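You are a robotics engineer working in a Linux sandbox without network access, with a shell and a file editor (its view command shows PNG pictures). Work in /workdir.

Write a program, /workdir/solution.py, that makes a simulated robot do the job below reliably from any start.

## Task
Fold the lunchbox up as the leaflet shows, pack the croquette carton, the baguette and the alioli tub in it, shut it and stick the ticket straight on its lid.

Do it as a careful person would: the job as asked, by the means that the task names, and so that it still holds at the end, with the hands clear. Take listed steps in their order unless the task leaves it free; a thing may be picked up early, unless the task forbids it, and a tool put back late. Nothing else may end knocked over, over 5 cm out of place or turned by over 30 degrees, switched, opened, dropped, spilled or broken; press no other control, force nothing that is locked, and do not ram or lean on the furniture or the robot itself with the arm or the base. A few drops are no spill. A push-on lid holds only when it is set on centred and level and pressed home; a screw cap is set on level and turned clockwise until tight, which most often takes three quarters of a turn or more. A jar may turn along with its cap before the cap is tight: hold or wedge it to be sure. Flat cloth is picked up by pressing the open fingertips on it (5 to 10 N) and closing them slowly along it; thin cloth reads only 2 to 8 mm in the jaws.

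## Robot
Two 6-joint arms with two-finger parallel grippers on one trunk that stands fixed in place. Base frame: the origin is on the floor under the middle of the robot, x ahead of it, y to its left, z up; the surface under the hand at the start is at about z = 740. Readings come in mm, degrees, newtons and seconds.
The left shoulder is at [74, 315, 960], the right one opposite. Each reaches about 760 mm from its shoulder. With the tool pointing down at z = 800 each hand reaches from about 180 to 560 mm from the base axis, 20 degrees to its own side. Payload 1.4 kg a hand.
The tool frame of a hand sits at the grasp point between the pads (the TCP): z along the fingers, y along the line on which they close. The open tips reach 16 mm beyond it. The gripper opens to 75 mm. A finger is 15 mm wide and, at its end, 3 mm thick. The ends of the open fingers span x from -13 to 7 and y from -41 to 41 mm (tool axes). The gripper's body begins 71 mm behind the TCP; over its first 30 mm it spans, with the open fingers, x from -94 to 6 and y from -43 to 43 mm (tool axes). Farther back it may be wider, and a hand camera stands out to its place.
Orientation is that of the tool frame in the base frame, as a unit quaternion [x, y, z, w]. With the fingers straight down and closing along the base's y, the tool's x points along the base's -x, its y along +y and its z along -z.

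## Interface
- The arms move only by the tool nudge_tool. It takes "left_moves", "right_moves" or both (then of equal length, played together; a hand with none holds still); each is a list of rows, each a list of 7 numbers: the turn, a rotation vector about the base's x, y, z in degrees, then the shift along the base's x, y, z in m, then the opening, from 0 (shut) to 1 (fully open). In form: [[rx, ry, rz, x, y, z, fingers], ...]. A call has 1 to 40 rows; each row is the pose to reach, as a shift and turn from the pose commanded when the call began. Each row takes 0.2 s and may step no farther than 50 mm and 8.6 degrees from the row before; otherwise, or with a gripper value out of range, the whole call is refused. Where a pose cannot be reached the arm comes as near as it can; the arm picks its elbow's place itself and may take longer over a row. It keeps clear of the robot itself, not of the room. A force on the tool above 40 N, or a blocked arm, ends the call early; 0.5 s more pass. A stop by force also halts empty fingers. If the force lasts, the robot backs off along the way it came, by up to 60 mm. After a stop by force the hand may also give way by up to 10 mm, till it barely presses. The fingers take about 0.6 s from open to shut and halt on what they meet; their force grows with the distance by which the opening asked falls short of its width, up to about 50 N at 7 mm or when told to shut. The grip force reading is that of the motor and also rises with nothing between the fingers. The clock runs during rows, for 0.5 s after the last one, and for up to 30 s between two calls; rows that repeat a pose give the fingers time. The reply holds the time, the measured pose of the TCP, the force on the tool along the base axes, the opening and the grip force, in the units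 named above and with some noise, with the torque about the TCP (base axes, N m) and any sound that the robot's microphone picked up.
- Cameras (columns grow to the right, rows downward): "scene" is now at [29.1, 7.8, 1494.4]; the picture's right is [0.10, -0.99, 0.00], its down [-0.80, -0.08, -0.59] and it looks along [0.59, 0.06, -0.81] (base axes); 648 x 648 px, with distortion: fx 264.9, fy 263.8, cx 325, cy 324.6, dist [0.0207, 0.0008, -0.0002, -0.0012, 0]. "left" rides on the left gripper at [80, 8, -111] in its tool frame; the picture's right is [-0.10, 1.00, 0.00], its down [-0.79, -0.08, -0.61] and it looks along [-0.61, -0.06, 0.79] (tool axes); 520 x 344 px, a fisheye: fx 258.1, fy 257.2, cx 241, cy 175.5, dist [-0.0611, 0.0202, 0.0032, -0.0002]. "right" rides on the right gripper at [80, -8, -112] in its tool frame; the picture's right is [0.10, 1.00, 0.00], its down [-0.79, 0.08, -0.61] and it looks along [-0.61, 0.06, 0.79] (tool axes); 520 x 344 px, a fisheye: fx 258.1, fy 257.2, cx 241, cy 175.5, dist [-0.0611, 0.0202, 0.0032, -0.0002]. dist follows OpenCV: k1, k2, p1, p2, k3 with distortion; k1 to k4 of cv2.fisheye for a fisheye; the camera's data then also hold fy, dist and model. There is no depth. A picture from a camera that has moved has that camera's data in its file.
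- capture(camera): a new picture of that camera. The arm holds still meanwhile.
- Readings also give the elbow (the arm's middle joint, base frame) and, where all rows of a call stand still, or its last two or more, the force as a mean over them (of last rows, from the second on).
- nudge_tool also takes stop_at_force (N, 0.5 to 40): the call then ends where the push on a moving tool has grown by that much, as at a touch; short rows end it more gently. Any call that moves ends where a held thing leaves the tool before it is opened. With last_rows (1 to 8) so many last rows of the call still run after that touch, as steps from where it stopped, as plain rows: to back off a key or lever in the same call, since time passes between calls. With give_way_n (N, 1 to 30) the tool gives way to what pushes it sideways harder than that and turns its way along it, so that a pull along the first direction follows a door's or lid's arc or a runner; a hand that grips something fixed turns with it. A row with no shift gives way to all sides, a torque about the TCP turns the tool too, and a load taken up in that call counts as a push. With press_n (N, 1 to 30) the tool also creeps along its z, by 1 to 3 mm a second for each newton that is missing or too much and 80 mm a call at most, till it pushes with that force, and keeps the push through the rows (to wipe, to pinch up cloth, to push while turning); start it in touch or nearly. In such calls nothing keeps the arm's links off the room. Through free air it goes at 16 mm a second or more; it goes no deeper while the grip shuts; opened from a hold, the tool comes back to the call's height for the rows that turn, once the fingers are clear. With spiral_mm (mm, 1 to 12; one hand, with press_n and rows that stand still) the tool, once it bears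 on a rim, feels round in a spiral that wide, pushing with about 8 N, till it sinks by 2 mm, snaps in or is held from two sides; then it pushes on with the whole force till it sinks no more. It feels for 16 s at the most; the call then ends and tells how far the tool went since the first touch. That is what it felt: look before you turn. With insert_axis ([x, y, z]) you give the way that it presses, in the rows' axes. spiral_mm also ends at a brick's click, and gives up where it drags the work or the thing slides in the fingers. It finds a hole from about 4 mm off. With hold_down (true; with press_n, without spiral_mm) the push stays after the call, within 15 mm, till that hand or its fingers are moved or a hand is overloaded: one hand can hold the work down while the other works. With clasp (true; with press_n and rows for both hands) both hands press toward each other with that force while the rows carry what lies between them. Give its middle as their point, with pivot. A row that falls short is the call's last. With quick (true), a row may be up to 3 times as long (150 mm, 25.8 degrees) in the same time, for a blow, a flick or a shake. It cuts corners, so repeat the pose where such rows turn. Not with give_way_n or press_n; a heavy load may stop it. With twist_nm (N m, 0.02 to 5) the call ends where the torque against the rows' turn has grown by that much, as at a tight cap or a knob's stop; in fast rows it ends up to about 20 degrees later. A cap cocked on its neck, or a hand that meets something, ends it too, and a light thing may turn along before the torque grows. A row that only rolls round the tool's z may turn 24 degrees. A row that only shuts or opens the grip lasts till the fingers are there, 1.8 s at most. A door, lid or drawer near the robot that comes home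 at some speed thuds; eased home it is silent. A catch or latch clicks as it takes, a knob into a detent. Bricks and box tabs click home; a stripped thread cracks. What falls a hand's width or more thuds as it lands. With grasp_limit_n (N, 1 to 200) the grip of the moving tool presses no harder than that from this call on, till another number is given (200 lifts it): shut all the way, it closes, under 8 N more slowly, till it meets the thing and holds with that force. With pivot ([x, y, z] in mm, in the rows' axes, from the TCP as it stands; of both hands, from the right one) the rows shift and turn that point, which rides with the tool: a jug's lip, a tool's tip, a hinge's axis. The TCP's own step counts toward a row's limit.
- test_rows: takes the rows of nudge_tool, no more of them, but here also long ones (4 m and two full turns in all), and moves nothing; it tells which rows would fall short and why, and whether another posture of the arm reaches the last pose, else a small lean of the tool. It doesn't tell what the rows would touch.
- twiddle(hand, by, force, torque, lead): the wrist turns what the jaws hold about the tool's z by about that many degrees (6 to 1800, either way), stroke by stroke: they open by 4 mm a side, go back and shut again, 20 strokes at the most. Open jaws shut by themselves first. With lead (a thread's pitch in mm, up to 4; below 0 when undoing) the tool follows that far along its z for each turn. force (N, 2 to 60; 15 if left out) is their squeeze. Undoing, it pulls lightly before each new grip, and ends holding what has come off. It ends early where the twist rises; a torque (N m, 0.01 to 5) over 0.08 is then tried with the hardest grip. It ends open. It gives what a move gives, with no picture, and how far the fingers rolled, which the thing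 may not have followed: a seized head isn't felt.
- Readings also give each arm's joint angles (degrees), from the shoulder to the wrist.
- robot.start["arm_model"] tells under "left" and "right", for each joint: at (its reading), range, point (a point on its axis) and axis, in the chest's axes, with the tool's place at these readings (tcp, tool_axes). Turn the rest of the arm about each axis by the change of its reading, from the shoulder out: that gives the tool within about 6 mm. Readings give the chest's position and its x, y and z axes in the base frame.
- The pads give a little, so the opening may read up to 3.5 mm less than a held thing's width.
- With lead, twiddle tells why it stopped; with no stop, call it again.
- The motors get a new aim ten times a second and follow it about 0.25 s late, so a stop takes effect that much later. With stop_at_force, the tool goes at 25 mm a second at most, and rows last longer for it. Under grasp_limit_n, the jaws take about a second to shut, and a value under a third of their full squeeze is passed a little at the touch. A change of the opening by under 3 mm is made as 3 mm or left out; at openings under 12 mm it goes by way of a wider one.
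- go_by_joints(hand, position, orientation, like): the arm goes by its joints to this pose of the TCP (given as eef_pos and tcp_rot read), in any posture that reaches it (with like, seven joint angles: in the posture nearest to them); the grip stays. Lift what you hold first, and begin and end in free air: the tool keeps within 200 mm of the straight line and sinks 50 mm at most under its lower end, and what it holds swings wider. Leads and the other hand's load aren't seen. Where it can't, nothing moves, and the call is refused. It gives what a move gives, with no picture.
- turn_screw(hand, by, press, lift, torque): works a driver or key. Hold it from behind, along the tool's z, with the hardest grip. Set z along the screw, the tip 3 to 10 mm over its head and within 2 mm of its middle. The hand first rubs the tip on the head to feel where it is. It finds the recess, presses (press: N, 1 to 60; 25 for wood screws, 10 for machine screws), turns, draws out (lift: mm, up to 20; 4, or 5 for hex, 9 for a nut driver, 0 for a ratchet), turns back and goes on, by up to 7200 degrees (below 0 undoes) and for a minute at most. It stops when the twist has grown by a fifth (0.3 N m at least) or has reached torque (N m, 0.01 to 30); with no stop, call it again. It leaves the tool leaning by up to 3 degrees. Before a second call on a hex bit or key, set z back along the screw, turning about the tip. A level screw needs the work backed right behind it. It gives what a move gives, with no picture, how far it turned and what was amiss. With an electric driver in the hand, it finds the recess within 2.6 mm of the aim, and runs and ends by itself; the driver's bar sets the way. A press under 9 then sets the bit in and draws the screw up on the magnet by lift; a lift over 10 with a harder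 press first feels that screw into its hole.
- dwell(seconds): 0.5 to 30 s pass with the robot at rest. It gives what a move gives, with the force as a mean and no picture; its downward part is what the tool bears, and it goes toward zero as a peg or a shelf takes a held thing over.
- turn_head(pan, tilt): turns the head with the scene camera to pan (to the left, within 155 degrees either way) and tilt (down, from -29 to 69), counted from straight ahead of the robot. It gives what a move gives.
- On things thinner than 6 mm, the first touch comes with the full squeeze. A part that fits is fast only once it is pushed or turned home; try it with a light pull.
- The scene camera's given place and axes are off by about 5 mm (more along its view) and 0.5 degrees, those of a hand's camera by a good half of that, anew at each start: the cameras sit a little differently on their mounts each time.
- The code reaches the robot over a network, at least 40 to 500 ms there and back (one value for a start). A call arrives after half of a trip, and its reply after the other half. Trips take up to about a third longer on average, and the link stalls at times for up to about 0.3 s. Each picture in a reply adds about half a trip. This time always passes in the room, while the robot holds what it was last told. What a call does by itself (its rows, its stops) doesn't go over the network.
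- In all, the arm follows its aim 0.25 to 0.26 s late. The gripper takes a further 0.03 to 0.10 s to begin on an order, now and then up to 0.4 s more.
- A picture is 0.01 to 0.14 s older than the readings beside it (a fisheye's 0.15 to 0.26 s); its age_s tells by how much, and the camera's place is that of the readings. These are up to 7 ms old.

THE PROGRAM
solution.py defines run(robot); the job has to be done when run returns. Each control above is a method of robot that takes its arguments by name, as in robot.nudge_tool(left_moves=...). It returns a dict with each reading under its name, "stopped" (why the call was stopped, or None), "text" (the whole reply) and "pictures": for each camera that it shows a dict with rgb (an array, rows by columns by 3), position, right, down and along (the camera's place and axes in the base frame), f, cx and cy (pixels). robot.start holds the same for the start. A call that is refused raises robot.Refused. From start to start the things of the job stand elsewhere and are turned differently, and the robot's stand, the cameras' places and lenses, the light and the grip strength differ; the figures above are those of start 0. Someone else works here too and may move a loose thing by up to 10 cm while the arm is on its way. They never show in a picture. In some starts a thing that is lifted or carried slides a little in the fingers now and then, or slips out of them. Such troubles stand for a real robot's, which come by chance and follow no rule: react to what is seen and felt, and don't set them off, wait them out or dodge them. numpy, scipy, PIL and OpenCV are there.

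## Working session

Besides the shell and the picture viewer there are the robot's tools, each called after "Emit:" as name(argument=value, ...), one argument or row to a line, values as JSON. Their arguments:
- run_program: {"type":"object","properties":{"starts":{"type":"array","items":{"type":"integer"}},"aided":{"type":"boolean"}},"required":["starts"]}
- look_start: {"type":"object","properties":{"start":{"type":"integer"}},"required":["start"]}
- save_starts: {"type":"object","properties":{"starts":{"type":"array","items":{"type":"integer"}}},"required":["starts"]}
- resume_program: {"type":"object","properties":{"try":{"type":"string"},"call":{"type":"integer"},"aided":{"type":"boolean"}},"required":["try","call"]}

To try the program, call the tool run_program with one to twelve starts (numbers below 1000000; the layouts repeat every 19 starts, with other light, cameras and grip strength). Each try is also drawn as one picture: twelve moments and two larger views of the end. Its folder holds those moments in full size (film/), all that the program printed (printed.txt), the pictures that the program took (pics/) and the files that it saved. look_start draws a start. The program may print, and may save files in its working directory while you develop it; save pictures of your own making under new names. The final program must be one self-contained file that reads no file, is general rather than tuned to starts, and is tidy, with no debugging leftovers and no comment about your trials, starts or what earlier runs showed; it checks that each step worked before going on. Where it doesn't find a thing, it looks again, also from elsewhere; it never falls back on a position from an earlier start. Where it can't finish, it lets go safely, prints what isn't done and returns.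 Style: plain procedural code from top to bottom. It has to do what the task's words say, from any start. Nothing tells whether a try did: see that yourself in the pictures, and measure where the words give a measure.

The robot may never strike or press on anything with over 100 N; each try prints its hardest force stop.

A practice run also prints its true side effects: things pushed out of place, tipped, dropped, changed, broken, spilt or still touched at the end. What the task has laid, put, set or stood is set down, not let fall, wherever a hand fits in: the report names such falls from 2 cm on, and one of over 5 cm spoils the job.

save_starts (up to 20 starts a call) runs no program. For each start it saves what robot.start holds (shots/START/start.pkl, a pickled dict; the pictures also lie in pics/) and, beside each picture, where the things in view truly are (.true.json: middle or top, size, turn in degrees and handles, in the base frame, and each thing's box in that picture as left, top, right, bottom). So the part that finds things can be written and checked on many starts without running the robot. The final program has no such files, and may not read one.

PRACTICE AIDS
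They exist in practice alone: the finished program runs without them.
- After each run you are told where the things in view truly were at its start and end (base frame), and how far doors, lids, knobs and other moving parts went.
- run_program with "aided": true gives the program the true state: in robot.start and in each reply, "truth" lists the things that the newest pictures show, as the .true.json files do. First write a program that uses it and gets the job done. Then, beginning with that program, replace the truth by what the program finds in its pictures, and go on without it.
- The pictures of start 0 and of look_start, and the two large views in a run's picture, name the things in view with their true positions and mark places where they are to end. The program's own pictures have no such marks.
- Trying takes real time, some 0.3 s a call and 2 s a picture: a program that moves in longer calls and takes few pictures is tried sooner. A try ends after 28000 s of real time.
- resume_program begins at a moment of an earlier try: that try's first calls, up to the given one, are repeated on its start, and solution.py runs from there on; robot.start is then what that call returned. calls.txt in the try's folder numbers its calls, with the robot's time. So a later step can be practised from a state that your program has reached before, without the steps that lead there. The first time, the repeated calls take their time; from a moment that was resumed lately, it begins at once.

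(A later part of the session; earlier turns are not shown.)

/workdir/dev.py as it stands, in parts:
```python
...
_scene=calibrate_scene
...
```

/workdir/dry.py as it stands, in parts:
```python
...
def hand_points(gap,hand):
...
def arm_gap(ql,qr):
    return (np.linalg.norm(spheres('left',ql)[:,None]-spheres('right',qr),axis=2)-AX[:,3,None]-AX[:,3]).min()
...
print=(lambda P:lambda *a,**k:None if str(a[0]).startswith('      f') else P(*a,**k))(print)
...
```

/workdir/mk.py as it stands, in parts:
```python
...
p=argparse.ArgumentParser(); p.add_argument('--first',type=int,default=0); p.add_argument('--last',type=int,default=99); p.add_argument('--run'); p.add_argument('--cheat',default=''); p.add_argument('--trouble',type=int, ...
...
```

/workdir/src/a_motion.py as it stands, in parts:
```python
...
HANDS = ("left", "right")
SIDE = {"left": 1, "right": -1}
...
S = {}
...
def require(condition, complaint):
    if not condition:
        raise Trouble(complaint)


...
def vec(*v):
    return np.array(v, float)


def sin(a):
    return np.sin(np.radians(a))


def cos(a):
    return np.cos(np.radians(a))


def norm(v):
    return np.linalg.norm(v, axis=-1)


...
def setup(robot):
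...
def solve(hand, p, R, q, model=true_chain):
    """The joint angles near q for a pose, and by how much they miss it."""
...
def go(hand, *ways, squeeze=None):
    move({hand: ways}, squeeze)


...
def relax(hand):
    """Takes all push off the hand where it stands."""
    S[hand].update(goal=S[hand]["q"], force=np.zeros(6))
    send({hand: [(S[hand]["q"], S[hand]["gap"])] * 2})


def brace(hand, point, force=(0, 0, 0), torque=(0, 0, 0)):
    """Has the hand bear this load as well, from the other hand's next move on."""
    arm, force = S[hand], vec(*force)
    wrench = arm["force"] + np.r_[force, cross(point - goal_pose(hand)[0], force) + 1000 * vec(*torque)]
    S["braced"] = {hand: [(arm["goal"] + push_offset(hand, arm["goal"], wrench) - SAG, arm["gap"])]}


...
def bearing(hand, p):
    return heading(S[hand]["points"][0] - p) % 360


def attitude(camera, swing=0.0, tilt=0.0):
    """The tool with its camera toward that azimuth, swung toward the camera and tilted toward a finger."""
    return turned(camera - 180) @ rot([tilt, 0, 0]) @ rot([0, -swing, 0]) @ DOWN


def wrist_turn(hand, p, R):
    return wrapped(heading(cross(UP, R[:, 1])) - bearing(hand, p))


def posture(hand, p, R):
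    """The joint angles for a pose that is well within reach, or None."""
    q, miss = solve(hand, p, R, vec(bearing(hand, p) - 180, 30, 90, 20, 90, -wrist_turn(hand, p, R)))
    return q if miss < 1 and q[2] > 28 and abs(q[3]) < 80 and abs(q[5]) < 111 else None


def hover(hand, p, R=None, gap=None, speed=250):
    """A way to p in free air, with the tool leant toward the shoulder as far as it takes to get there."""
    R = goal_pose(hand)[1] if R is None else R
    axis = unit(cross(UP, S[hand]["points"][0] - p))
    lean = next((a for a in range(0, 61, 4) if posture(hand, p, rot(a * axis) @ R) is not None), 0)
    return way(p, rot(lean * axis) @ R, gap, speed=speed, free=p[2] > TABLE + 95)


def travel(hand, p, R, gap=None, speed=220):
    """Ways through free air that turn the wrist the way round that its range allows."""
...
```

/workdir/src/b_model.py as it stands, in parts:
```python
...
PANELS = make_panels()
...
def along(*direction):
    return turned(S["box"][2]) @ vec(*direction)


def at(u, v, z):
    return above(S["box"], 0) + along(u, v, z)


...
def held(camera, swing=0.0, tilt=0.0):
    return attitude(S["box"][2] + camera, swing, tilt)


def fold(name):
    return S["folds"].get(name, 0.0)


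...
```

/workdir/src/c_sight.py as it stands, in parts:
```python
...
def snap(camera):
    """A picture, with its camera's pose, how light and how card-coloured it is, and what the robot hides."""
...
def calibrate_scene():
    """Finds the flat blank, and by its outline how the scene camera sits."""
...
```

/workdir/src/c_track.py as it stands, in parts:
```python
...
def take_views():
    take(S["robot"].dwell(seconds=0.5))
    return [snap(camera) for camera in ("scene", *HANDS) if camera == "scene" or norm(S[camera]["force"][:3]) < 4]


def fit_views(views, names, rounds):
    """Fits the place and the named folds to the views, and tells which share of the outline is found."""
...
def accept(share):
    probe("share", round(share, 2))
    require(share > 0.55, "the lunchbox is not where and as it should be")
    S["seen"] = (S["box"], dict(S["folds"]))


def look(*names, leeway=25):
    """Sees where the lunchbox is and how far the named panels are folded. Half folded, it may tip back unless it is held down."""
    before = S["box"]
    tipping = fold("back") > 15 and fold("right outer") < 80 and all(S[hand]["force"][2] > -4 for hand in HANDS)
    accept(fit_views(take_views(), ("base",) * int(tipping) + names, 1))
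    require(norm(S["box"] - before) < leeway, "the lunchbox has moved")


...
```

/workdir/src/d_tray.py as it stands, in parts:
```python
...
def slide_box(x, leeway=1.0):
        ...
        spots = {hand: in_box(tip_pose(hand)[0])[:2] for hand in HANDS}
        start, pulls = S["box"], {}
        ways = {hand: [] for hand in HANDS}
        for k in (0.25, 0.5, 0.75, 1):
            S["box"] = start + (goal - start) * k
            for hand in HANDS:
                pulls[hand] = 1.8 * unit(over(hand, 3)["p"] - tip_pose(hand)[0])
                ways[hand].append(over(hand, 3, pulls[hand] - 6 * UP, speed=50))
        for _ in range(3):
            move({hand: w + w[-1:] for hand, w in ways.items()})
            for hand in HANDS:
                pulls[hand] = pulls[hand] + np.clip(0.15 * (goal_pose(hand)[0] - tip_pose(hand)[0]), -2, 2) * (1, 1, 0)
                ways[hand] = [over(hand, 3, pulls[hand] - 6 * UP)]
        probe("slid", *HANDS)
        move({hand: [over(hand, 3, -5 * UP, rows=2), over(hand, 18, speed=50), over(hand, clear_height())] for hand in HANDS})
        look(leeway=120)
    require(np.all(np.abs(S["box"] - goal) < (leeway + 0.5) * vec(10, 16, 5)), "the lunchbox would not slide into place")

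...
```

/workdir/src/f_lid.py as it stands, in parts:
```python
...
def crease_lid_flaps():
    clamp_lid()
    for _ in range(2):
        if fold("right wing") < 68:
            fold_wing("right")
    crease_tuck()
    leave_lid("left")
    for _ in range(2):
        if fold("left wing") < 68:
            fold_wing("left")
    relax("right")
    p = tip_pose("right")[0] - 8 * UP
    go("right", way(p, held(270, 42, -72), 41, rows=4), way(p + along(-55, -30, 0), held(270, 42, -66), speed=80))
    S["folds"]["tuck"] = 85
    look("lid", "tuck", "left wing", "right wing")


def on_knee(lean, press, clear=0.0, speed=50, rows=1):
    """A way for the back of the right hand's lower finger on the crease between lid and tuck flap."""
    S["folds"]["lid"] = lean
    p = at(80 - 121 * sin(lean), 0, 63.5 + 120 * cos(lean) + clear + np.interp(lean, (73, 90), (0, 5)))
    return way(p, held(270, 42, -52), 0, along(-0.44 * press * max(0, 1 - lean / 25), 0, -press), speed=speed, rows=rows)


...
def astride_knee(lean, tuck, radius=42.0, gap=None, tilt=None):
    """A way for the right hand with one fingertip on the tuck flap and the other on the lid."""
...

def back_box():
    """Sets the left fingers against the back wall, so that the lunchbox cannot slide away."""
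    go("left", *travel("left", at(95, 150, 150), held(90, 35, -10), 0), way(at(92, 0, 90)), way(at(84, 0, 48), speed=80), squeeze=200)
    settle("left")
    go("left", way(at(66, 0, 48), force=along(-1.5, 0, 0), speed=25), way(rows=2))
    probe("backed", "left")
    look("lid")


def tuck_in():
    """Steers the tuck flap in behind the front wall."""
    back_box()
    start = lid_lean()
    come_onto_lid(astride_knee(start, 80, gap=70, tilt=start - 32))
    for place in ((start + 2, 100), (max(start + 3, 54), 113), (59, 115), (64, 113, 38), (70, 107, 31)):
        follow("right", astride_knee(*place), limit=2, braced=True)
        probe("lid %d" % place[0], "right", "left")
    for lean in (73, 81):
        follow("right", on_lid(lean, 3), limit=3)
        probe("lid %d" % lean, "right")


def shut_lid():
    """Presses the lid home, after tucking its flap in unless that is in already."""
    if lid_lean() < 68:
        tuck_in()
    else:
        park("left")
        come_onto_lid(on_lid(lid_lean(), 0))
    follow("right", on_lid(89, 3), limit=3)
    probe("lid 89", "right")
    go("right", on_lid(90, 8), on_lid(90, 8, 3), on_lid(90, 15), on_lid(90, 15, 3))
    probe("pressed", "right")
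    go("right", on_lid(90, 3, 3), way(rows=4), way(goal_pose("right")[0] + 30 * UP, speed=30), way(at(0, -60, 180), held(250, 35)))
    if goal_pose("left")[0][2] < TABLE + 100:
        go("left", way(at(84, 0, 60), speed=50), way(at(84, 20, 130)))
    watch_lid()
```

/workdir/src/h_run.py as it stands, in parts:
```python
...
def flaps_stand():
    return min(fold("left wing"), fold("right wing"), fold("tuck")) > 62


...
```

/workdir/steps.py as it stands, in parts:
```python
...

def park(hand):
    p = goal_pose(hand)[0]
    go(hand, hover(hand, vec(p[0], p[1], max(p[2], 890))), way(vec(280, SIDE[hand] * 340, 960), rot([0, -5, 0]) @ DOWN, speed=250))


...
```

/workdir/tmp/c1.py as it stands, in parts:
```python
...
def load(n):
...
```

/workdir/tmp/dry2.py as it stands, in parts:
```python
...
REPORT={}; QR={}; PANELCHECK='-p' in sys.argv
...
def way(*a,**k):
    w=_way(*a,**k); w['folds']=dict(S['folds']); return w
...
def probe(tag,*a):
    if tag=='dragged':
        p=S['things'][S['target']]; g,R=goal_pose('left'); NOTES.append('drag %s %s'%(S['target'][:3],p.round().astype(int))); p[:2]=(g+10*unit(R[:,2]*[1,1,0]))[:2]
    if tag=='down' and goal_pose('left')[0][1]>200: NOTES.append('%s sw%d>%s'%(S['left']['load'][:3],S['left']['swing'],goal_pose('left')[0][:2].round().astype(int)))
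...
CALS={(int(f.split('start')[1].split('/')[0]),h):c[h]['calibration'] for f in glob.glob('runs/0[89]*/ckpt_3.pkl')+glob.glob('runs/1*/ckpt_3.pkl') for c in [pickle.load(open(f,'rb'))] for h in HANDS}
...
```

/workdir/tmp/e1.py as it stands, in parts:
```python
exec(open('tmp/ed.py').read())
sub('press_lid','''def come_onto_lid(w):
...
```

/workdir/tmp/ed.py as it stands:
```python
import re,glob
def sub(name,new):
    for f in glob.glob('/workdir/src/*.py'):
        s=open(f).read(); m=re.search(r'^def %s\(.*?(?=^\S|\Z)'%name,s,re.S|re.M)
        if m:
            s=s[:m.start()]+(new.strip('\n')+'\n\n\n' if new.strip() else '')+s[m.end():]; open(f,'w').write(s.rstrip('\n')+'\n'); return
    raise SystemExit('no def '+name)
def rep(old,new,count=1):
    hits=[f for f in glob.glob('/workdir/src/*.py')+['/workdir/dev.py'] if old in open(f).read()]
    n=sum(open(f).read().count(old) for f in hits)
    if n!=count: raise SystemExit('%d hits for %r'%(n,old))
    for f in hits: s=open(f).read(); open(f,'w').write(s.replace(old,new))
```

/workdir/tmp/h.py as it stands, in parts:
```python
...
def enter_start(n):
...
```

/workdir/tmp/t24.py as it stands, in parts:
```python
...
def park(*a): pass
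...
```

```bash
cd /workdir && python3 - <<'EOF'
exec(open('tmp/ed.py').read())
rep('''        probe("lid %d" % place[0], "right", "left")
''','''        probe("lid %d" % place[0], "right", "left")
    brace("left", at(0, 0, 0))
''')
EOF
cat > tmp/t25.py <<'EOF'
import sys; sys.argv=['x','-p']
G={'__name__':'x'}; exec(open('tmp/dry2.py').read(),G); globals().update({k:v for k,v in G.items() if k[:2]!='__'})
for cal in (55,20,23,30):
  for box in ((375,0,0),(400,0,0),(425,-15,-6),(425,15,6),(445,-20,0)):
    S.clear(); setup(types.SimpleNamespace(start=pickle.load(open(f'shots/{cal%19}/start.pkl','rb')),dwell=lambda **k:None))
    for h in HANDS: S[h]['calibration']=CALS[cal,h]
    S.update(box=vec(*box),t=0,attempt=0); S['folds']={k:90 for k in PANELS if k!='base'}; S['folds'].update(lid=42,tuck=83); S['shown']=dict(S['folds'])
    park(*HANDS); go('left',*travel('left',at(30,175,150),held(90,35)),way(at(40,175,110),held(90,74))); go('right',*travel('right',at(-30,-40,245),held(270,42,-52),0),on_knee(45,0,20)); S['folds']['lid']=42; S['shown']=dict(S['folds']); REPORT.clear()
    try: shut_lid()
    except Trouble as e: print('TROUBLE',e)
    print(cal,box,' | '.join('%s %s %.0f %s'%(k[0][0],k[1],d,' '.join(map(str,info))) for k,(d,info) in REPORT.items() if d<(8 if k[0]!='both' else 25) and (k[0]!='right' or k[1].isupper())))
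EOF
OMP_NUM_THREADS=1 python3 tmp/t25.py
```

```text
55 (375, 0, 0) l back 0 finger [66.  0. 48.] | l lid 0 finger [66.  0. 48.] | b HANDS 17 rail rail [66.  0. 48.] [-19.  -5. 120.] | b LIMIT -25 [66.  0. 48.] [-20.  -5. 132.] | r PLATE 5 rail [-64.  -5.  55.]
55 (400, 0, 0) l back 0 finger [66.  0. 48.] | l lid 0 finger [66.  0. 48.] | b HANDS 17 rail rail [66.  0. 48.] [-19.  -5. 120.] | b LIMIT -27 [66.  0. 48.] [-20.  -5. 132.]
55 (425, -15, -6) l MISS -3 [ 95. 150. 150.] | l back 0 finger [71.  0. 48.] | l lid 0 finger [71.  0. 48.] | b HANDS 3 finger rail [66.  0. 48.] [-19.  -5. 120.] | b LIMIT -47 [66.  0. 48.] [-28.  -5. 164.]
55 (425, 15, 6) l back 0 finger [66.  0. 48.] | l lid 0 finger [66.  0. 48.] | b HANDS 17 rail rail [66.  0. 48.] [-19.  -5. 120.] | b LIMIT -30 [66.  0. 48.] [-20.  -5. 132.]
55 (445, -20, 0) l back 0 finger [71.  0. 48.] | l lid 0 finger [71.  0. 48.] | b HANDS 4 finger rail [66.  0. 48.] [-19.  -5. 120.] | b LIMIT -39 [66.  0. 48.] [-28.  -5. 164.]
20 (375, 0, 0) l back 0 finger [66.  0. 48.] | l lid 0 finger [66.  0. 48.] | b HANDS 17 rail rail [66.  0. 48.] [-19.  -5. 120.] | b LIMIT -23 [66.  0. 48.] [-26.  -5. 155.] | r PLATE 7 rail [-64.  -5.  55.]
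20 (400, 0, 0) l back 0 finger [66.  0. 48.] | l lid 0 finger [66.  0. 48.] | b HANDS 10 finger rail [66.  0. 48.] [-19.  -5. 120.] | b LIMIT -30 [66.  0. 48.] [-26.  -5. 155.]
20 (425, -15, -6) l back 0 finger [84.  0. 48.] | l lid 0 rail [92. -0. 90.] | l tuck 0 rail [92. -0. 90.] | l left wing 0 rail [ 92.  25. 100.] | b HANDS 0 tip rail [66. -0. 48.] [-23.  -5. 147.] | b LIMIT -26 [66. -0. 48.] [-25.  -5.  95.]
20 (425, 15, 6) l back 0 finger [66.  0. 48.] | l lid 0 finger [66.  0. 48.] | b HANDS 17 rail rail [66.  0. 48.] [-19.  -5. 120.] | b LIMIT -24 [66.  0. 48.] [-20.  -5. 132.]
20 (445, -20, 0) l back 0 finger [71. -0. 48.] | l lid 0 finger [71. -0. 48.] | b HANDS 4 finger rail [66.  0. 48.] [-19.  -5. 120.] | b LIMIT -31 [66.  0. 48.] [-28.  -5. 164.]
23 (375, 0, 0) l back 0 finger [66.  0. 48.] | l lid 0 finger [66.  0. 48.] | b HANDS 17 rail rail [66.  0. 48.] [-19.  -5. 120.] | b LIMIT -26 [66.  0. 48.] [-28.  -5. 164.] | r PLATE 7 rail [-64.  -5.  55.]
23 (400, 0, 0) l back 0 finger [66.  0. 48.] | l lid 0 finger [66.  0. 48.] | b HANDS 17 rail rail [66.  0. 48.] [-19.  -5. 120.] | b LIMIT -26 [66.  0. 48.] [-28.  -5. 164.]
23 (425, -15, -6) l MISS -3 [ 95. 150. 150.] | l back 0 finger [71.  0. 48.] | l lid 0 finger [71.  0. 48.] | b HANDS 6 finger rail [66.  0. 48.] [-19.  -5. 120.] | b LIMIT -35 [66.  0. 48.] [-28.  -5. 164.]
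23 (425, 15, 6) l back 0 finger [66.  0. 48.] | l lid 0 finger [66.  0. 48.] | b HANDS 17 rail rail [66.  0. 48.] [-19.  -5. 120.] | b LIMIT -25 [66.  0. 48.] [-28.  -5. 164.]
23 (445, -20, 0) l MISS 7 [92.  0. 90.] | l back 0 finger [66. -0. 48.] | l lid 0 finger [66. -0. 48.] | b HANDS 10 finger rail [66. -0. 48.] [-19.  -5. 120.] | b LIMIT -31 [66. -0. 48.] [-28.  -5. 164.]
30 (375, 0, 0) l back 0 finger [66.  0. 48.] | l lid 0 finger [66.  0. 48.] | b HANDS 17 rail rail [66.  0. 48.] [-19.  -5. 120.] | b LIMIT -17 [66.  0. 48.] [-20.  -5. 126.] | r PLATE -9 rail [-64.  -5.  55.]
30 (400, 0, 0) l back 0 finger [66.  0. 48.] | l lid 0 finger [66.  0. 48.] | b HANDS 17 rail rail [66.  0. 48.] [-19.  -5. 120.] | b LIMIT -18 [66.  0. 48.] [-20.  -5. 126.]
30 (425, -15, -6) l back 0 finger [70.  0. 48.] | l lid 0 rail [75.  0. 48.] | b HANDS 1 finger rail [66.  0. 48.] [-20.  -5. 126.] | b LIMIT -34 [66.  0. 48.] [-23.  -5. 147.]
30 (425, 15, 6) l back 0 finger [66.  0. 48.] | l lid 0 finger [66.  0. 48.] | b HANDS 17 rail rail [66.  0. 48.] [-19.  -5. 120.] | b LIMIT -20 [66.  0. 48.] [-20.  -5. 126.]
30 (445, -20, 0) l back 0 finger [71.  0. 48.] | l lid 0 finger [71.  0. 48.] | b HANDS 4 finger rail [66.  0. 48.] [-19.  -5. 120.] | b LIMIT -33 [66.  0. 48.] [-20.  -5. 132.]
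```

```bash
cd /workdir && sed -n '/def hand_points/,/REPORT={}/p' tmp/v1/dry.py
```

```text
def hand_points(gap,hand):
    P=[];L=[]
    for sg in (1,-1):
        for k in np.linspace(0,1,16):
            z=16-74*k; x0=-3-77*k; th=3+21*k
            for x in np.linspace(x0,6,2+int(8*k)):
                for y in (0,th): P.append((x,sg*(gap/2+y),z)); L.append('tip' if k<0.15 else 'finger')
    w=max(45,gap/2+25)
    for z in (-58,-85):
        for x in np.linspace(-94,6,11):
            for y in np.linspace(-w,w,11):
                if z==-58 and abs(y)<gap/2: P.append((x,y,-70))
                else: P.append((x,y,z))
                L.append('rail')
    for z in np.arange(-85,-230,-15):
        for a in np.radians(np.arange(0,360,30)): P.append((-44+32*np.cos(a),32*np.sin(a),z)); L.append('wrist')
    cy=8 if hand=='left' else -8
    for x in np.arange(-10,75,8): P.append((x,cy,-120)); L.append('stalk')
    for d in np.r_[np.eye(3),-np.eye(3),A([[a,b,c] for a in(1,-1) for b in(1,-1) for c in (1,-1)])/1.73]: P.append(A([88,cy,-118])+17*d); L.append('cam')
    return A(P)-TIP,A(L)
def slab_dist(P,poly):
    a=poly[:,:2]; b=np.roll(a,-1,0); X=P[:,None,:2]-a; E=b-a
    t=np.clip((X*E).sum(2)/(E*E).sum(1),0,1); d=np.linalg.norm(X-t[...,None]*E,axis=2).min(1)
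    c=((a[:,1]>P[:,None,1])!=(b[:,1]>P[:,None,1]))&(X[...,0]<E[:,0]*X[...,1]/np.where(E[:,1]==0,1e-9,E[:,1]))
    d=np.where(c.sum(1)%2==1,0,d)
    return np.hypot(d,np.maximum(abs(P[:,2]-1.5)-1.5,0))
AL,AX=pickle.load(open('tmp/armfit.pkl','rb'))
def spheres(h,q):
    p,R,pts,ax=chain(h,q)
    f=unit(pts[3]-pts[2]); F=[(pts[3],np.c_[f,ax[3],np.cross(f,ax[3])]),(pts[3],np.c_[ax[4],ax[3],np.cross(ax[4],ax[3])]),(pts[5],np.c_[ax[4],np.cross(ax[5],ax[4]),ax[5]]),(p,R)]
    return A([F[l][0]+F[l][1]@x[:3] for l,x in zip(AL,AX)])
def arm_gap(ql,qr):
    return (np.linalg.norm(spheres('left',ql)[:,None]-spheres('right',qr),axis=2)-AX[:,3,None]-AX[:,3]).min()
REPORT={}; QR={}
```

```bash
cd /workdir && cat > tmp/t26.py <<'EOF'
import sys,itertools; sys.argv=['x','-p']
G={'__name__':'x'}; exec(open('tmp/dry2.py').read(),G); globals().update({k:v for k,v in G.items() if k[:2]!='__'})
cal=20
S.clear(); setup(types.SimpleNamespace(start=pickle.load(open(f'shots/{cal%19}/start.pkl','rb')),dwell=lambda **k:None))
for h in HANDS: S[h]['calibration']=CALS[cal,h]
S['box']=vec(400,0,0); F={k:90 for k in PANELS if k!='base'}; F.update(lid=42,tuck=83)
P,L=hand_points(0,'left'); out=[]
RQ={}
for rs in (18,28,38):
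  for rv in (-20,-5,10,25):
    qs=[]
    for w,sh in ((astride_knee(45,80,gap=70,tilt=13),(-8,0,25)),(astride_knee(45,80,gap=70,tilt=13),(0,0,0)),(astride_knee(47,100),(3,0,0)),(astride_knee(54,113),(6,0,0))):
        tilt=np.degrees(np.arcsin(abs(w['R'][2,1]))); q=posture('right',w['p']+sh+vec(0,rv+5,0),held(270,rs,-max(tilt,16))); qs.append(q)
    RQ[rs,rv]=qs
for az,sw,tilt,v in itertools.product((75,90,105,120),(30,40,50,58),(-20,-10,0,10),(0,20,40,55)):
    R=held(az,sw,tilt); W=P@R.T+at(0,v,50); B=W-at(0,0,0)
    m=(np.abs(B[:,1])<105)&(B[:,2]<68); u=63-B[m,0].min(); W=W+(u,0,0); B=W-at(0,0,0); cv=B[m][B[m,0].argmin(),1]
    if B[:,2].min()<8: continue
    m=(np.abs(B[:,1])<97)&(B[:,2]>80); lidc=((B[m]-(63,0,64.5))@vec(cos(42),0,sin(42))).min() if m.any() else 50
    if lidc<4: continue
    reach=-99
    for dx in range(0,90,10):
        q,miss=solve('left',at(u+dx,v,60),R,vec(bearing('left',at(u,v,50))-180,30,90,20,90,-wrist_turn('left',at(u,v,50),R)))
        if miss>1: break
        reach=dx
        if dx==0: q0=q
    if reach<30: continue
    for (rs,rv),qs in RQ.items():
        if abs(cv-rv)<45: out.append((min(arm_gap(q0,q) for q in qs),az,sw,tilt,v,round(u),round(cv),reach,round(lidc),round(B[:,2].min()),rs,rv))
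for rs in (18,28,38):
    for o in sorted([o for o in out if o[-2]==rs],reverse=True)[:8]: print('gap %.0f az%d sw%d tilt%d v%d u%d contact v%d reach+%d lid %d table %d | right sw%d v%d'%o)
EOF
OMP_NUM_THREADS=1 python3 tmp/t26.py
```

```text
gap 42 az90 sw58 tilt-20 v0 u70 contact v31 reach+60 lid 5 table 28 | right sw18 v-5
gap 42 az105 sw50 tilt-20 v0 u75 contact v22 reach+80 lid 5 table 44 | right sw18 v-20
gap 40 az90 sw50 tilt-20 v0 u69 contact v25 reach+40 lid 10 table 44 | right sw18 v-20
gap 38 az90 sw58 tilt-20 v20 u70 contact v51 reach+60 lid 5 table 28 | right sw18 v10
gap 37 az105 sw50 tilt-20 v40 u75 contact v62 reach+80 lid 5 table 44 | right sw18 v25
gap 35 az105 sw40 tilt-20 v20 u72 contact v37 reach+60 lid 10 table 45 | right sw18 v-5
gap 34 az105 sw50 tilt-20 v20 u75 contact v42 reach+80 lid 5 table 44 | right sw18 v10
gap 33 az105 sw40 tilt-20 v0 u72 contact v17 reach+60 lid 10 table 45 | right sw18 v-20
gap 49 az90 sw58 tilt-20 v20 u70 contact v51 reach+60 lid 5 table 28 | right sw28 v10
gap 46 az90 sw58 tilt-20 v0 u70 contact v31 reach+60 lid 5 table 28 | right sw28 v-5
gap 45 az105 sw50 tilt-20 v0 u75 contact v22 reach+80 lid 5 table 44 | right sw28 v-20
gap 43 az90 sw50 tilt-20 v0 u69 contact v25 reach+40 lid 10 table 44 | right sw28 v-20
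gap 42 az120 sw40 tilt-20 v55 u76 contact v69 reach+80 lid 8 table 45 | right sw28 v25
gap 42 az105 sw50 tilt-20 v40 u75 contact v62 reach+80 lid 5 table 44 | right sw28 v25
gap 42 az120 sw40 tilt-20 v40 u76 contact v54 reach+80 lid 8 table 45 | right sw28 v10
gap 40 az90 sw50 tilt-20 v40 u69 contact v65 reach+50 lid 10 table 44 | right sw28 v25
gap 49 az90 sw58 tilt-20 v20 u70 contact v51 reach+60 lid 5 table 28 | right sw38 v10
gap 46 az105 sw50 tilt-20 v0 u75 contact v22 reach+80 lid 5 table 44 | right sw38 v-20
gap 45 az90 sw58 tilt-20 v0 u70 contact v31 reach+60 lid 5 table 28 | right sw38 v-5
gap 45 az90 sw50 tilt-20 v0 u69 contact v25 reach+40 lid 10 table 44 | right sw38 v-20
gap 42 az105 sw50 tilt-20 v40 u75 contact v62 reach+80 lid 5 table 44 | right sw38 v25
gap 42 az90 sw50 tilt-20 v40 u69 contact v65 reach+50 lid 10 table 44 | right sw38 v25
gap 41 az120 sw40 tilt-20 v55 u76 contact v69 reach+80 lid 8 table 45 | right sw38 v25
gap 41 az120 sw40 tilt-20 v40 u76 contact v54 reach+80 lid 8 table 45 | right sw38 v10
```

```bash
cd /workdir && python3 - <<'EOF'
exec(open('tmp/ed.py').read())
sub('back_box','''def back_box():
    """Sets the left fingers against the back wall, so that the lunchbox cannot slide away."""
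    R = held(105, 45, -22)
    go("left", *travel("left", at(85, 160, 130), R, 0), hover("left", at(92, 0, 85), R, speed=150), hover("left", at(86, 0, 50), R, speed=80),
       squeeze=200)
    go("left", way(at(78, 0, 50), R, speed=25), way(at(65, 0, 50), force=along(-1.5, 0, 0), speed=25), way(rows=2))
    relax("left")
    probe("backed", "left")
    look("lid")
''')
rep('way(at(84, 0, 60), speed=50), way(at(84, 20, 130))','way(at(84, 0, 62), speed=50), hover("left", at(80, 40, 130))')
EOF
OMP_NUM_THREADS=1 python3 tmp/t25.py | sed 's/l back 0 finger[^|]*| l lid 0 finger[^|]*//'
```

```text
55 (375, 0, 0) | b LIMIT -14 [65.  0. 50.] [-19.  -5. 120.] | r PLATE 5 rail [-64.  -5.  55.]
55 (400, 0, 0) | b LIMIT -14 [65.  0. 50.] [-19.  -5. 120.]
55 (425, -15, -6) | b LIMIT -18 [65.  0. 50.] [-20.  -5. 126.]
55 (425, 15, 6) | b LIMIT -12 [65.  0. 50.] [-19.  -5. 120.]
55 (445, -20, 0) | b LIMIT -12 [65.  0. 50.] [-19.  -5. 120.]
20 (375, 0, 0) | b LIMIT 3 [65.  0. 50.] [ -6.  -0. 168.] | r PLATE 7 rail [-64.  -5.  55.]
20 (400, 0, 0) | b LIMIT 2 [65.  0. 50.] [ -6.  -0. 168.]
20 (425, -15, -6) | b LIMIT -2 [65.  0. 50.] [-20.  -5. 126.]
20 (425, 15, 6) | b LIMIT 1 [65.  0. 50.] [ -6.  -0. 168.]
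20 (445, -20, 0) | b LIMIT -0 [65.  0. 50.] [ -6.  -0. 168.]
23 (375, 0, 0) | b LIMIT -5 [65.  0. 50.] [ -6.  -0. 168.] | r PLATE 7 rail [-64.  -5.  55.]
23 (400, 0, 0) | b LIMIT -6 [65.  0. 50.] [ -6.  -0. 168.]
23 (425, -15, -6) | b LIMIT -7 [65.  0. 50.] [ -6.  -0. 168.]
23 (425, 15, 6) | b LIMIT -5 [65.  0. 50.] [ -6.  -0. 168.]
23 (445, -20, 0) | b LIMIT -7 [65.  0. 50.] [ -6.  -0. 168.]
30 (375, 0, 0) | b LIMIT 6 [65.  0. 50.] [-20.  -5. 126.] | r PLATE -9 rail [-64.  -5.  55.]
30 (400, 0, 0) | b LIMIT 7 [65.  0. 50.] [-20.  -5. 126.]
30 (425, -15, -6) | b LIMIT 4 [65.  0. 50.] [-20.  -5. 126.]
30 (425, 15, 6) | b LIMIT 6 [65.  0. 50.] [-20.  -5. 126.]
30 (445, -20, 0) | b LIMIT 8 [65.  0. 50.] [-20.  -5. 126.]
```

```bash
cd /workdir && cat > tmp/t26.py <<'EOF'
import sys,itertools; sys.argv=['x','-p']
G={'__name__':'x'}; exec(open('tmp/dry2.py').read(),G); globals().update({k:v for k,v in G.items() if k[:2]!='__'})
P,L=hand_points(0,'left'); res={}
cals=sorted({c for c,h in CALS}); print(cals)
for cal in (55,20,23,30,53,62):
  S.clear(); setup(types.SimpleNamespace(start=pickle.load(open(f'shots/{cal%19}/start.pkl','rb')),dwell=lambda **k:None))
  for h in HANDS: S[h]['calibration']=CALS[cal,h]
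  S['box']=vec(400,0,0); RQ={}
  for rs in (18,30):
    for rv in (-20,-5,10,25):
      qs=[]
      for w,sh in ((astride_knee(45,80,gap=70,tilt=13),(-8,0,25)),(astride_knee(45,80,gap=70,tilt=13),(0,0,0)),(astride_knee(47,100),(3,0,0)),(astride_knee(54,113),(6,0,0))):
        tilt=np.degrees(np.arcsin(abs(w['R'][2,1]))); q=posture('right',w['p']+sh+vec(0,rv+5,0),held(270,rs,-tilt)); qs.append(q)
      RQ[rs,rv]=qs
  for az,sw,tilt,v in itertools.product((90,100,110,120),(40,48,55,60),(-35,-28,-20),(0,15,30)):
    R=held(az,sw,tilt); W=P@R.T+at(0,v,50); B=W-at(0,0,0)
    m=(np.abs(B[:,1])<105)&(B[:,2]<68); u=63-B[m,0].min(); W=W+(u,0,0); B=W-at(0,0,0); cv=B[m][B[m,0].argmin(),1]
    if B[:,2].min()<15: continue
    m=(np.abs(B[:,1])<97)&(B[:,2]>80); lidc=((B[m]-(63,0,64.5))@vec(cos(42),0,sin(42))).min() if m.any() else 50
    if lidc<4: continue
    reach=-99
    for dx in (0,40,60):
        q,miss=solve('left',at(u+dx,v,60),R,vec(bearing('left',at(u,v,50))-180,30,90,20,90,-wrist_turn('left',at(u,v,50),R)))
        if miss>1: break
        reach=dx
        if dx==0: q0=q
    if reach<40: continue
    for (rs,rv),qs in RQ.items():
        if abs(cv-rv)<42: res.setdefault((az,sw,tilt,v,round(u),round(cv),round(B[:,2].min()),rs,rv),[]).append((min(arm_gap(q0,q) for q in qs),reach))
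out=[(*np.min(r,0),*k) for k,r in res.items() if len(r)==6]
for rs in (18,30):
    for o in sorted([o for o in out if o[-2]==rs],reverse=True)[:8]: print('gap %.0f reach+%d az%d sw%d tilt%d v%d u%d contact v%d table %d | right sw%d v%d'%o)
EOF
OMP_NUM_THREADS=1 python3 tmp/t26.py
```

```text
[0, 1, 2, 3, 4, 6, 7, 8, 9, 10, 11, 12, 13, 16, 20, 21, 22, 23, 24, 25, 26, 27, 30, 32, 33, 38, 39, 40, 42, 43, 44, 52, 53, 54, 55, 56, 58, 62]
gap 34 reach+60 az110 sw48 tilt-35 v15 u71 contact v34 table 44 | right sw18 v-5
gap 34 reach+60 az110 sw48 tilt-35 v30 u71 contact v49 table 44 | right sw18 v10
gap 33 reach+60 az110 sw48 tilt-35 v0 u71 contact v19 table 44 | right sw18 v-20
gap 33 reach+60 az100 sw60 tilt-35 v0 u72 contact v30 table 21 | right sw18 v-5
gap 32 reach+60 az120 sw55 tilt-35 v30 u78 contact v51 table 32 | right sw18 v10
gap 32 reach+60 az100 sw60 tilt-35 v15 u72 contact v45 table 21 | right sw18 v10
gap 31 reach+60 az120 sw55 tilt-35 v15 u78 contact v36 table 32 | right sw18 v-5
gap 31 reach+40 az100 sw55 tilt-35 v0 u70 contact v25 table 32 | right sw18 v-5
gap 35 reach+60 az110 sw48 tilt-35 v30 u71 contact v49 table 44 | right sw30 v10
gap 35 reach+60 az100 sw60 tilt-35 v30 u72 contact v60 table 21 | right sw30 v25
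gap 35 reach+60 az110 sw48 tilt-35 v15 u71 contact v34 table 44 | right sw30 v-5
gap 35 reach+40 az90 sw60 tilt-28 v30 u69 contact v61 table 22 | right sw30 v25
gap 35 reach+60 az100 sw60 tilt-35 v15 u72 contact v45 table 21 | right sw30 v10
gap 34 reach+40 az90 sw60 tilt-28 v15 u69 contact v46 table 22 | right sw30 v10
gap 34 reach+60 az110 sw48 tilt-35 v0 u71 contact v19 table 44 | right sw30 v-20
gap 34 reach+40 az100 sw55 tilt-35 v30 u70 contact v55 table 32 | right sw30 v25
```

```bash
cd /workdir && python3 - <<'EOF'
exec(open('tmp/ed.py').read())
sub('back_box','''def back_box():
    """Sets the left fingers against the back wall, so that the lunchbox cannot slide away."""
    R = held(110, 48, -35)
    go("left", *travel("left", at(85, 170, 130), R, 0), hover("left", at(92, 10, 85), R, speed=150), squeeze=200)
    go("left", way(at(84, 10, 50), R, speed=80), way(at(66, 10, 50), force=along(-1.5, 0, 0), speed=25), way(rows=2))
    relax("left")
    probe("backed", "left")
    look("lid")
''')
rep('way(at(84, 0, 62), speed=50), hover("left", at(80, 40, 130))','way(at(84, 10, 62), speed=50), hover("left", at(80, 60, 130))')
EOF
OMP_NUM_THREADS=1 python3 tmp/t25.py | sed 's/l back 0 finger[^|]*| l lid 0 finger[^|]*//'
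```

```text
55 (375, 0, 0) | b LIMIT 9 [66. 10. 50.] [-19.  -5. 120.] | r PLATE 5 rail [-64.  -5.  55.]
55 (400, 0, 0) | b LIMIT 10 [66. 10. 50.] [-19.  -5. 120.]
55 (425, -15, -6) | b LIMIT 9 [66. 10. 50.] [-19.  -5. 120.]
55 (425, 15, 6) | b LIMIT 10 [66. 10. 50.] [-20.  -5. 126.]
55 (445, -20, 0) | b LIMIT 10 [66. 10. 50.] [-19.  -5. 120.]
20 (375, 0, 0) | r PLATE 7 rail [-64.  -5.  55.]
20 (400, 0, 0) 
20 (425, -15, -6) | b LIMIT 19 [66. 10. 50.] [-64.  -5.  85.]
20 (425, 15, 6) 
20 (445, -20, 0) 
23 (375, 0, 0) | b LIMIT 20 [66. 10. 50.] [-19.  -5. 120.] | r PLATE 7 rail [-64.  -5.  55.]
23 (400, 0, 0) | b LIMIT 20 [66. 10. 50.] [-19.  -5. 120.]
23 (425, -15, -6) | b LIMIT 18 [66. 10. 50.] [-19.  -5. 120.]
23 (425, 15, 6) | b LIMIT 20 [66. 10. 50.] [-19.  -5. 120.]
23 (445, -20, 0) | b LIMIT 19 [66. 10. 50.] [-19.  -5. 120.]
30 (375, 0, 0) | r PLATE -9 rail [-64.  -5.  55.]
30 (400, 0, 0) 
30 (425, -15, -6) | b LIMIT 23 [66. 10. 50.] [-64.  -5.  85.]
30 (425, 15, 6) 
30 (445, -20, 0) 
```

```bash
cd /workdir && python3 tmp/lg.py '09[46]_start*' 17 60 'wing 125|wing 148|opened' | grep -v "^##" | awk '{print}' | cut -c1-110 | head -80; cat tmp/t24.py
```

```text
wing 125 #786 r [57,-77,134]e[6,-3,2] r2F[-3,-3,1] g 38.3 | [-3,-2,0] RI86 RT93 RW136
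wing 148 #788 r [51,-64,128]e[-2,-2,-4] r1F[-1,-1,1] g 22.7 | [-2,-2,1] RW149
opened #790 r [35,-66,130]e[0,-1,-2] r1F[4,0,0] g 75.1 | [-3,-2,0] RW84
opened #814 l [34,84,111]e[0,0,1] r0F[4,3,-1] g 74.8 | [2,2,2] tuck82 RI.
wing 125 #834 l [51,71,111]e[0,-2,1] r1F[0,2,0] g 37.8 | [1,2,2] LW129 lid-2
wing 148 #836 l [55,65,110]e[4,3,0] r1F[2,2,-1] g 20.0 | [1,2,2] LW152
opened #838 l [34,67,109]e[-1,1,-1] r1F[3,1,-2] g 75.1 | [1,2,2] LW84
wing 125 #834 r [57,-76,133]e[6,-2,1] r2F[0,-1,0] g 38.5 | [-1,1,0] LI86 LT93 LW2 RI87 RT92 RW132
wing 148 #836 r [52,-64,132]e[0,-2,0] r1F[-2,-2,1] g 22.6 | [0,1,0] RW147 LW.
opened #838 r [35,-66,130]e[-1,-1,-2] r1F[4,0,0] g 75.0 | [0,1,0] RW82
opened #862 l [33,82,108]e[-1,0,-2] r1F[3,2,-1] g 74.8 | [3,3,1] tuck81 RI.
wing 125 #882 l [54,72,112]e[5,-1,2] r1F[2,2,0] g 37.6 | [3,3,1] LW132 lid-2
wing 148 #884 l [55,69,109]e[4,7,-1] r1F[2,3,1] g 20.7 | [2,3,2] LW148
opened #886 l [34,70,107]e[0,1,-3] r1F[3,1,-1] g 74.8 | [2,3,2] LW83
wing 125 #677 r [56,-75,134]e[5,-1,2] r2F[-2,-3,0] g 38.6 | [-6,0,0] LI85 LT94 RI86 RT93 RW138
wing 148 #679 r [51,-62,132]e[-2,0,0] r1F[-2,-2,0] g 22.8 | [-5,-1,1] RW152
opened #681 r [35,-64,130]e[-1,-1,-2] r0F[4,0,0] g 74.9 | [-4,0,1] RW83
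opened #705 l [35,84,108]e[0,1,-2] r1F[3,2,-3] g 74.6 | [3,3,1] tuck81 RI.
wing 125 #725 l [55,73,111]e[4,-1,0] r1F[2,3,0] g 37.6 | [3,3,1] LW132 lid-2
wing 148 #727 l [54,67,108]e[2,5,-2] r1F[3,3,0] g 23.8 | [2,2,1] LW146
opened #729 l [36,70,106]e[1,1,-4] r1F[3,1,-2] g 74.6 | [2,2,1] LW82
wing 125 #798 r [61,-76,135]e[8,-2,3] r2F[0,-3,-1] g 38.6 | [0,0,-1] LI86 LT93 LW3 RI86 RT93 RW137
wing 148 #800 r [54,-64,133]e[0,-1,1] r0F[-2,-4,0] g 22.7 | [2,0,0] RW148 LW.
opened #802 r [35,-65,130]e[-2,0,-2] r0F[4,0,0] g 75.0 | [2,0,0] RW81
opened #826 l [34,84,107]e[-1,2,-2] r1F[4,1,-2] g 74.8 | [2,2,2] tuck81
wing 125 #846 l [55,73,110]e[5,0,0] r1F[2,3,0] g 37.8 | [2,2,2] LW132 lid-2
wing 148 #848 l [54,67,109]e[2,5,-1] r0F[3,1,-1] g 22.4 | [1,2,2] LW147
opened #850 l [35,68,108]e[0,0,-2] r1F[4,1,-2] g 75.0 | [1,2,2] LW80
wing 125 #765 r [54,-73,134]e[2,0,2] r2F[-2,-2,0] g 37.6 | LI86 LT94 LW2 RI86 RT93 RW133
wing 148 #767 r [52,-64,129]e[-1,-2,-3] r1F[-2,-3,1] g 22.8 | RW149 LW.
opened #769 r [37,-66,130]e[0,-2,-2] r1F[4,0,0] g 75.0 | RW83
opened #791 l [34,83,106]e[-1,0,-4] r1F[3,1,-2] g 74.6 | [5,3,2] tuck82 RI.
wing 125 #811 l [52,72,111]e[1,-1,1] r1F[2,3,0] g 37.7 | [5,3,2] LW129 lid-2
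wing 148 #813 l [56,66,110]e[4,3,0] r1F[3,3,0] g 22.4 | [4,3,2] LW150
opened #815 l [34,65,108]e[-1,0,-2] r0F[3,1,-2] g 74.8 | [4,3,2] LW83
wing 125 #715 r [57,-75,133]e[5,-2,2] r2F[-2,-2,2] g 38.5 | [-2,1,0] LI86 LT93 RI86 RT93 RW135
wing 148 #717 r [50,-65,130]e[-3,-2,-2] r1F[-3,-2,0] g 22.5 | [-2,1,0] RW147
opened #719 r [36,-67,130]e[0,-1,-2] r1F[4,0,0] g 75.0 | [-1,1,0] RW82
opened #739 l [35,84,108]e[0,1,-2] r1F[3,2,-2] g 74.8 | [6,4,2] tuck81 RI.
wing 125 #759 l [50,73,110]e[0,0,0] r1F[2,2,0] g 37.8 | [6,4,2] LW126 lid-2
wing 148 #761 l [57,69,110]e[5,7,0] r1F[3,5,-1] g 20.9 | [4,5,2] LW149
opened #763 l [35,71,107]e[1,0,-2] r0F[3,1,-1] g 75.0 | [4,5,2] LW81
wing 125 #760 r [53,-72,134]e[2,2,2] r2F[0,-2,0] g 38.7 | [2,-1,0] LI86 LT94 RI87 RT93 RW132
wing 148 #762 r [55,-68,132]e[2,-5,0] r1F[-1,-2,0] g 22.7 | [2,-1,0] RW146
opened #764 r [35,-69,130]e[-1,-1,-2] r1F[4,0,-1] g 74.9 | [3,-1,0] RW79
opened #786 l [33,85,109]e[-1,1,-1] r1F[3,2,-2] g 74.6 | [1,3,2] tuck82 RI.
wing 125 #806 l [57,79,110]e[8,6,0] r2F[0,3,0] g 37.8 | [1,3,2] LW129 lid-2
wing 148 #808 l [54,64,109]e[3,2,-1] r1F[0,3,0] g 20.2 | [1,3,2] LW153
opened #810 l [33,65,110]e[-1,1,0] r1F[2,0,-2] g 74.9 | [1,3,1] LW80
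wing 125 #827 r [58,-75,135]e[6,-2,3] r3F[0,-4,0] g 37.7 | [1,0,-1] LI86 LT93 LW2 RI86 RT93 RW134
wing 148 #829 r [53,-65,130]e[0,-3,-2] r1F[-2,-3,2] g 22.9 | [1,0,0] RW147 LW.
opened #831 r [37,-68,130]e[1,-2,-2] r1F[4,0,0] g 74.5 | [1,0,0] RW82
opened #855 l [35,86,107]e[0,1,-3] r1F[4,2,-2] g 74.8 | [6,5,2] tuck82 RI.
wing 125 #875 l [55,71,110]e[4,-3,0] r2F[2,1,-1] g 37.7 | [6,5,2] LW135 lid-3
wing 148 #877 l [56,68,109]e[4,6,-1] r1F[3,3,0] g 22.9 | [6,5,2] LW149
opened #879 l [35,69,109]e[0,0,-1] r1F[4,0,-2] g 74.8 | [6,5,2] LW83
wing 125 #783 r [56,-74,134]e[5,-1,2] r1F[0,-2,1] g 37.8 | [-1,1,-1] LI86 LT93 LW2 RI86 RT93 RW136
wing 148 #785 r [53,-66,131]e[0,-4,-1] r1F[-2,-3,0] g 22.8 | [0,1,0] RW147 LW.
opened #787 r [36,-67,131]e[0,-1,-1] r0F[4,-1,0] g 75.0 | [0,1,0] RW81
opened #811 l [34,83,108]e[0,0,-2] r1F[3,2,-2] g 74.7 | [7,6,2] tuck81 RI.
wing 125 #831 l [51,73,109]e[2,0,-1] r0F[1,3,0] g 38.4 | [7,6,2] LW126 lid-2
wing 148 #833 l [57,70,110]e[6,8,0] r2F[2,4,0] g 22.5 | [6,6,2] LW147
opened #835 l [35,71,109]e[1,-1,-1] r1F[4,2,-2] g 75.0 | [6,6,2] LW80
wing 125 #754 r [58,-76,133]e[6,-3,1] r2F[-1,-3,0] g 38.7 | [-1,-1,0] LI86 LT93 LW2 RI86 RT93 RW134
wing 148 #756 r [52,-63,132]e[0,-1,0] r1F[-2,-3,1] g 22.7 | [0,-1,0] RW150 LW.
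opened #758 r [36,-64,131]e[0,0,-1] r0F[4,0,-1] g 74.9 | [-1,-1,0] RW84
opened #782 l [35,84,108]e[0,1,-2] r0F[3,1,-2] g 74.6 | [5,4,2] tuck81 RI.
wing 125 #802 l [56,74,112]e[6,1,2] r2F[1,2,-1] g 38.1 | [5,4,2] LW131 lid-2
wing 148 #804 l [56,67,110]e[5,5,0] r1F[1,5,1] g 22.7 | [5,4,2] LW149
opened #806 l [36,68,107]e[1,1,-3] r1F[3,1,-1] g 74.9 | [5,4,2] LW83
exec(open('tmp/h.py').read())
import json
def park(*a): pass
enter_start(1000)
for r in sys.argv[1:]:
  for f in sorted(glob.glob('runs/%s/pics/*_scene.png'%r))[1:7]:
    j=json.load(open(f[:-3]+'json')); p={k:(np.array(v) if isinstance(v,list) else v) for k,v in j.items()}; p['rgb']=cv2.imread(f)[:,:,::-1].copy()
    S['robot'].capture=lambda camera: dict(pictures={'scene':p})
    for h in HANDS: S[h]['q']=posture(h,vec(250,SIDE[h]*430,980),attitude(180,5))
    try: calibrate_scene()
    except Trouble as t: print(t)
    print(f[-14:],S['box'],S['scene']['calibration'].round(2).tolist())
```

```bash
cd /workdir && python3 - <<'EOF'
exec(open('tmp/ed.py').read())
rep('''    calibrate_scene()
    require(norm(S["box"] - box) < 2.5''','''    park(hand)
    accept(fit_views([snap("scene")], (), 1))
    require(norm(S["box"] - box) < 2.5''')
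rep('''    return [snap(camera) for camera in ("scene", *HANDS) if camera == "scene" or norm(S[camera]["force"][:3]) < 4]''',
'''    return [snap("scene")] + [snap(hand) for hand in HANDS if "calibrated" in S[hand] and norm(S[hand]["force"][:3]) < 4]''')
rep('''    for _ in range(2):
        if fold("right wing") < 68:''','''    for _ in range(3):
        if fold("right wing") < 76:''')
rep('''    for _ in range(2):
        if fold("left wing") < 68:''','''    for _ in range(3):
        if fold("left wing") < 76:''')
rep('fold("tuck")) > 62','fold("tuck")) > 68')
EOF
cat > tmp/t24.py <<'EOF'
exec(open('tmp/h.py').read())
import json
def park(*a): pass
enter_start(1000)
for r in sys.argv[1:]:
  for i,f in enumerate(sorted(glob.glob('runs/%s/pics/*_scene.png'%r))[1:5]):
    j=json.load(open(f[:-3]+'json')); p={k:(np.array(v) if isinstance(v,list) else v) for k,v in j.items()}; p['rgb']=cv2.imread(f)[:,:,::-1].copy()
    S['robot'].capture=lambda camera: dict(pictures={'scene':p})
    for h in HANDS: S[h]['q']=posture(h,vec(250,SIDE[h]*430,980),attitude(180,5))
    if i==0: calibrate_scene(); b=S['box']; print(r,b,end=' ')
    else: q=fit_views([snap("scene")], (), 1); print('%.2f'%q,S['box']-b,end=' ')
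  print()
EOF
OMP_NUM_THREADS=1 python3 tmp/t24.py $(ls runs | grep 095_); python3 mk.py --first 19 --run 096_start30 --last 19 --trouble 2
```

```text
095_start28 [314.2  -9.1  16.7] 0.90 [-0.  0.  0.] 0.90 [0.  0.1 0. ] 0.91 [0.  0.1 0. ] 
095_start29 [292.6  15.1 -10.3] 0.88 [ 0.2 -0.  -0. ] 0.88 [-0.  -0.1 -0. ] 0.88 [-0.   0.1 -0. ] 
095_start30 [258.8 -21.6  -8.9] 0.89 [0.1 0.2 0.1] 0.89 [0.2 0.1 0. ] 0.89 [ 0.1  0.2 -0. ] 
095_start31 [316.2 -55.1  16.9] 0.90 [-0.1  0.   0. ] 0.90 [0.  0.2 0. ] 0.89 [ 0. -0.  0.] 
095_start32 [ 443.4 -114.4  -27. ] 0.87 [-0.2 -0.5 -0.1] 0.88 [-0.  -0.1  0. ] 0.88 [-0.1  0.2 -0. ] 
095_start33 [316.2  -8.6   5.4] 0.90 [-0.2 -0.   0. ] 0.89 [-0.1  0.1 -0. ] 0.89 [-0.1 -0.1  0. ] 
095_start34 [378.1 -46.6 -16.7] 0.90 [ 0.1 -0.  -0. ] 0.90 [ 0.1  0.1 -0. ] 0.90 [ 0.   0.1 -0. ] 
095_start35 [257.5 -28.7  13.6] 0.88 [-0.2  0.1 -0.1] 0.89 [0.1 0.  0.1] 0.88 [-0.1 -0.1 -0. ] 
095_start36 [342.2  77.5 -27.9] 0.90 [-0.1 -0.   0. ] 0.90 [-0.1 -0.1 -0. ] 0.90 [-0.   0.1 -0. ] 
095_start37 [352.8 -52.1  -4.9] 0.91 [0.  0.1 0. ] 0.92 [-0. -0.  0.] 0.91 [-0. -0.  0.] 
resume 096_start30 call 912
```

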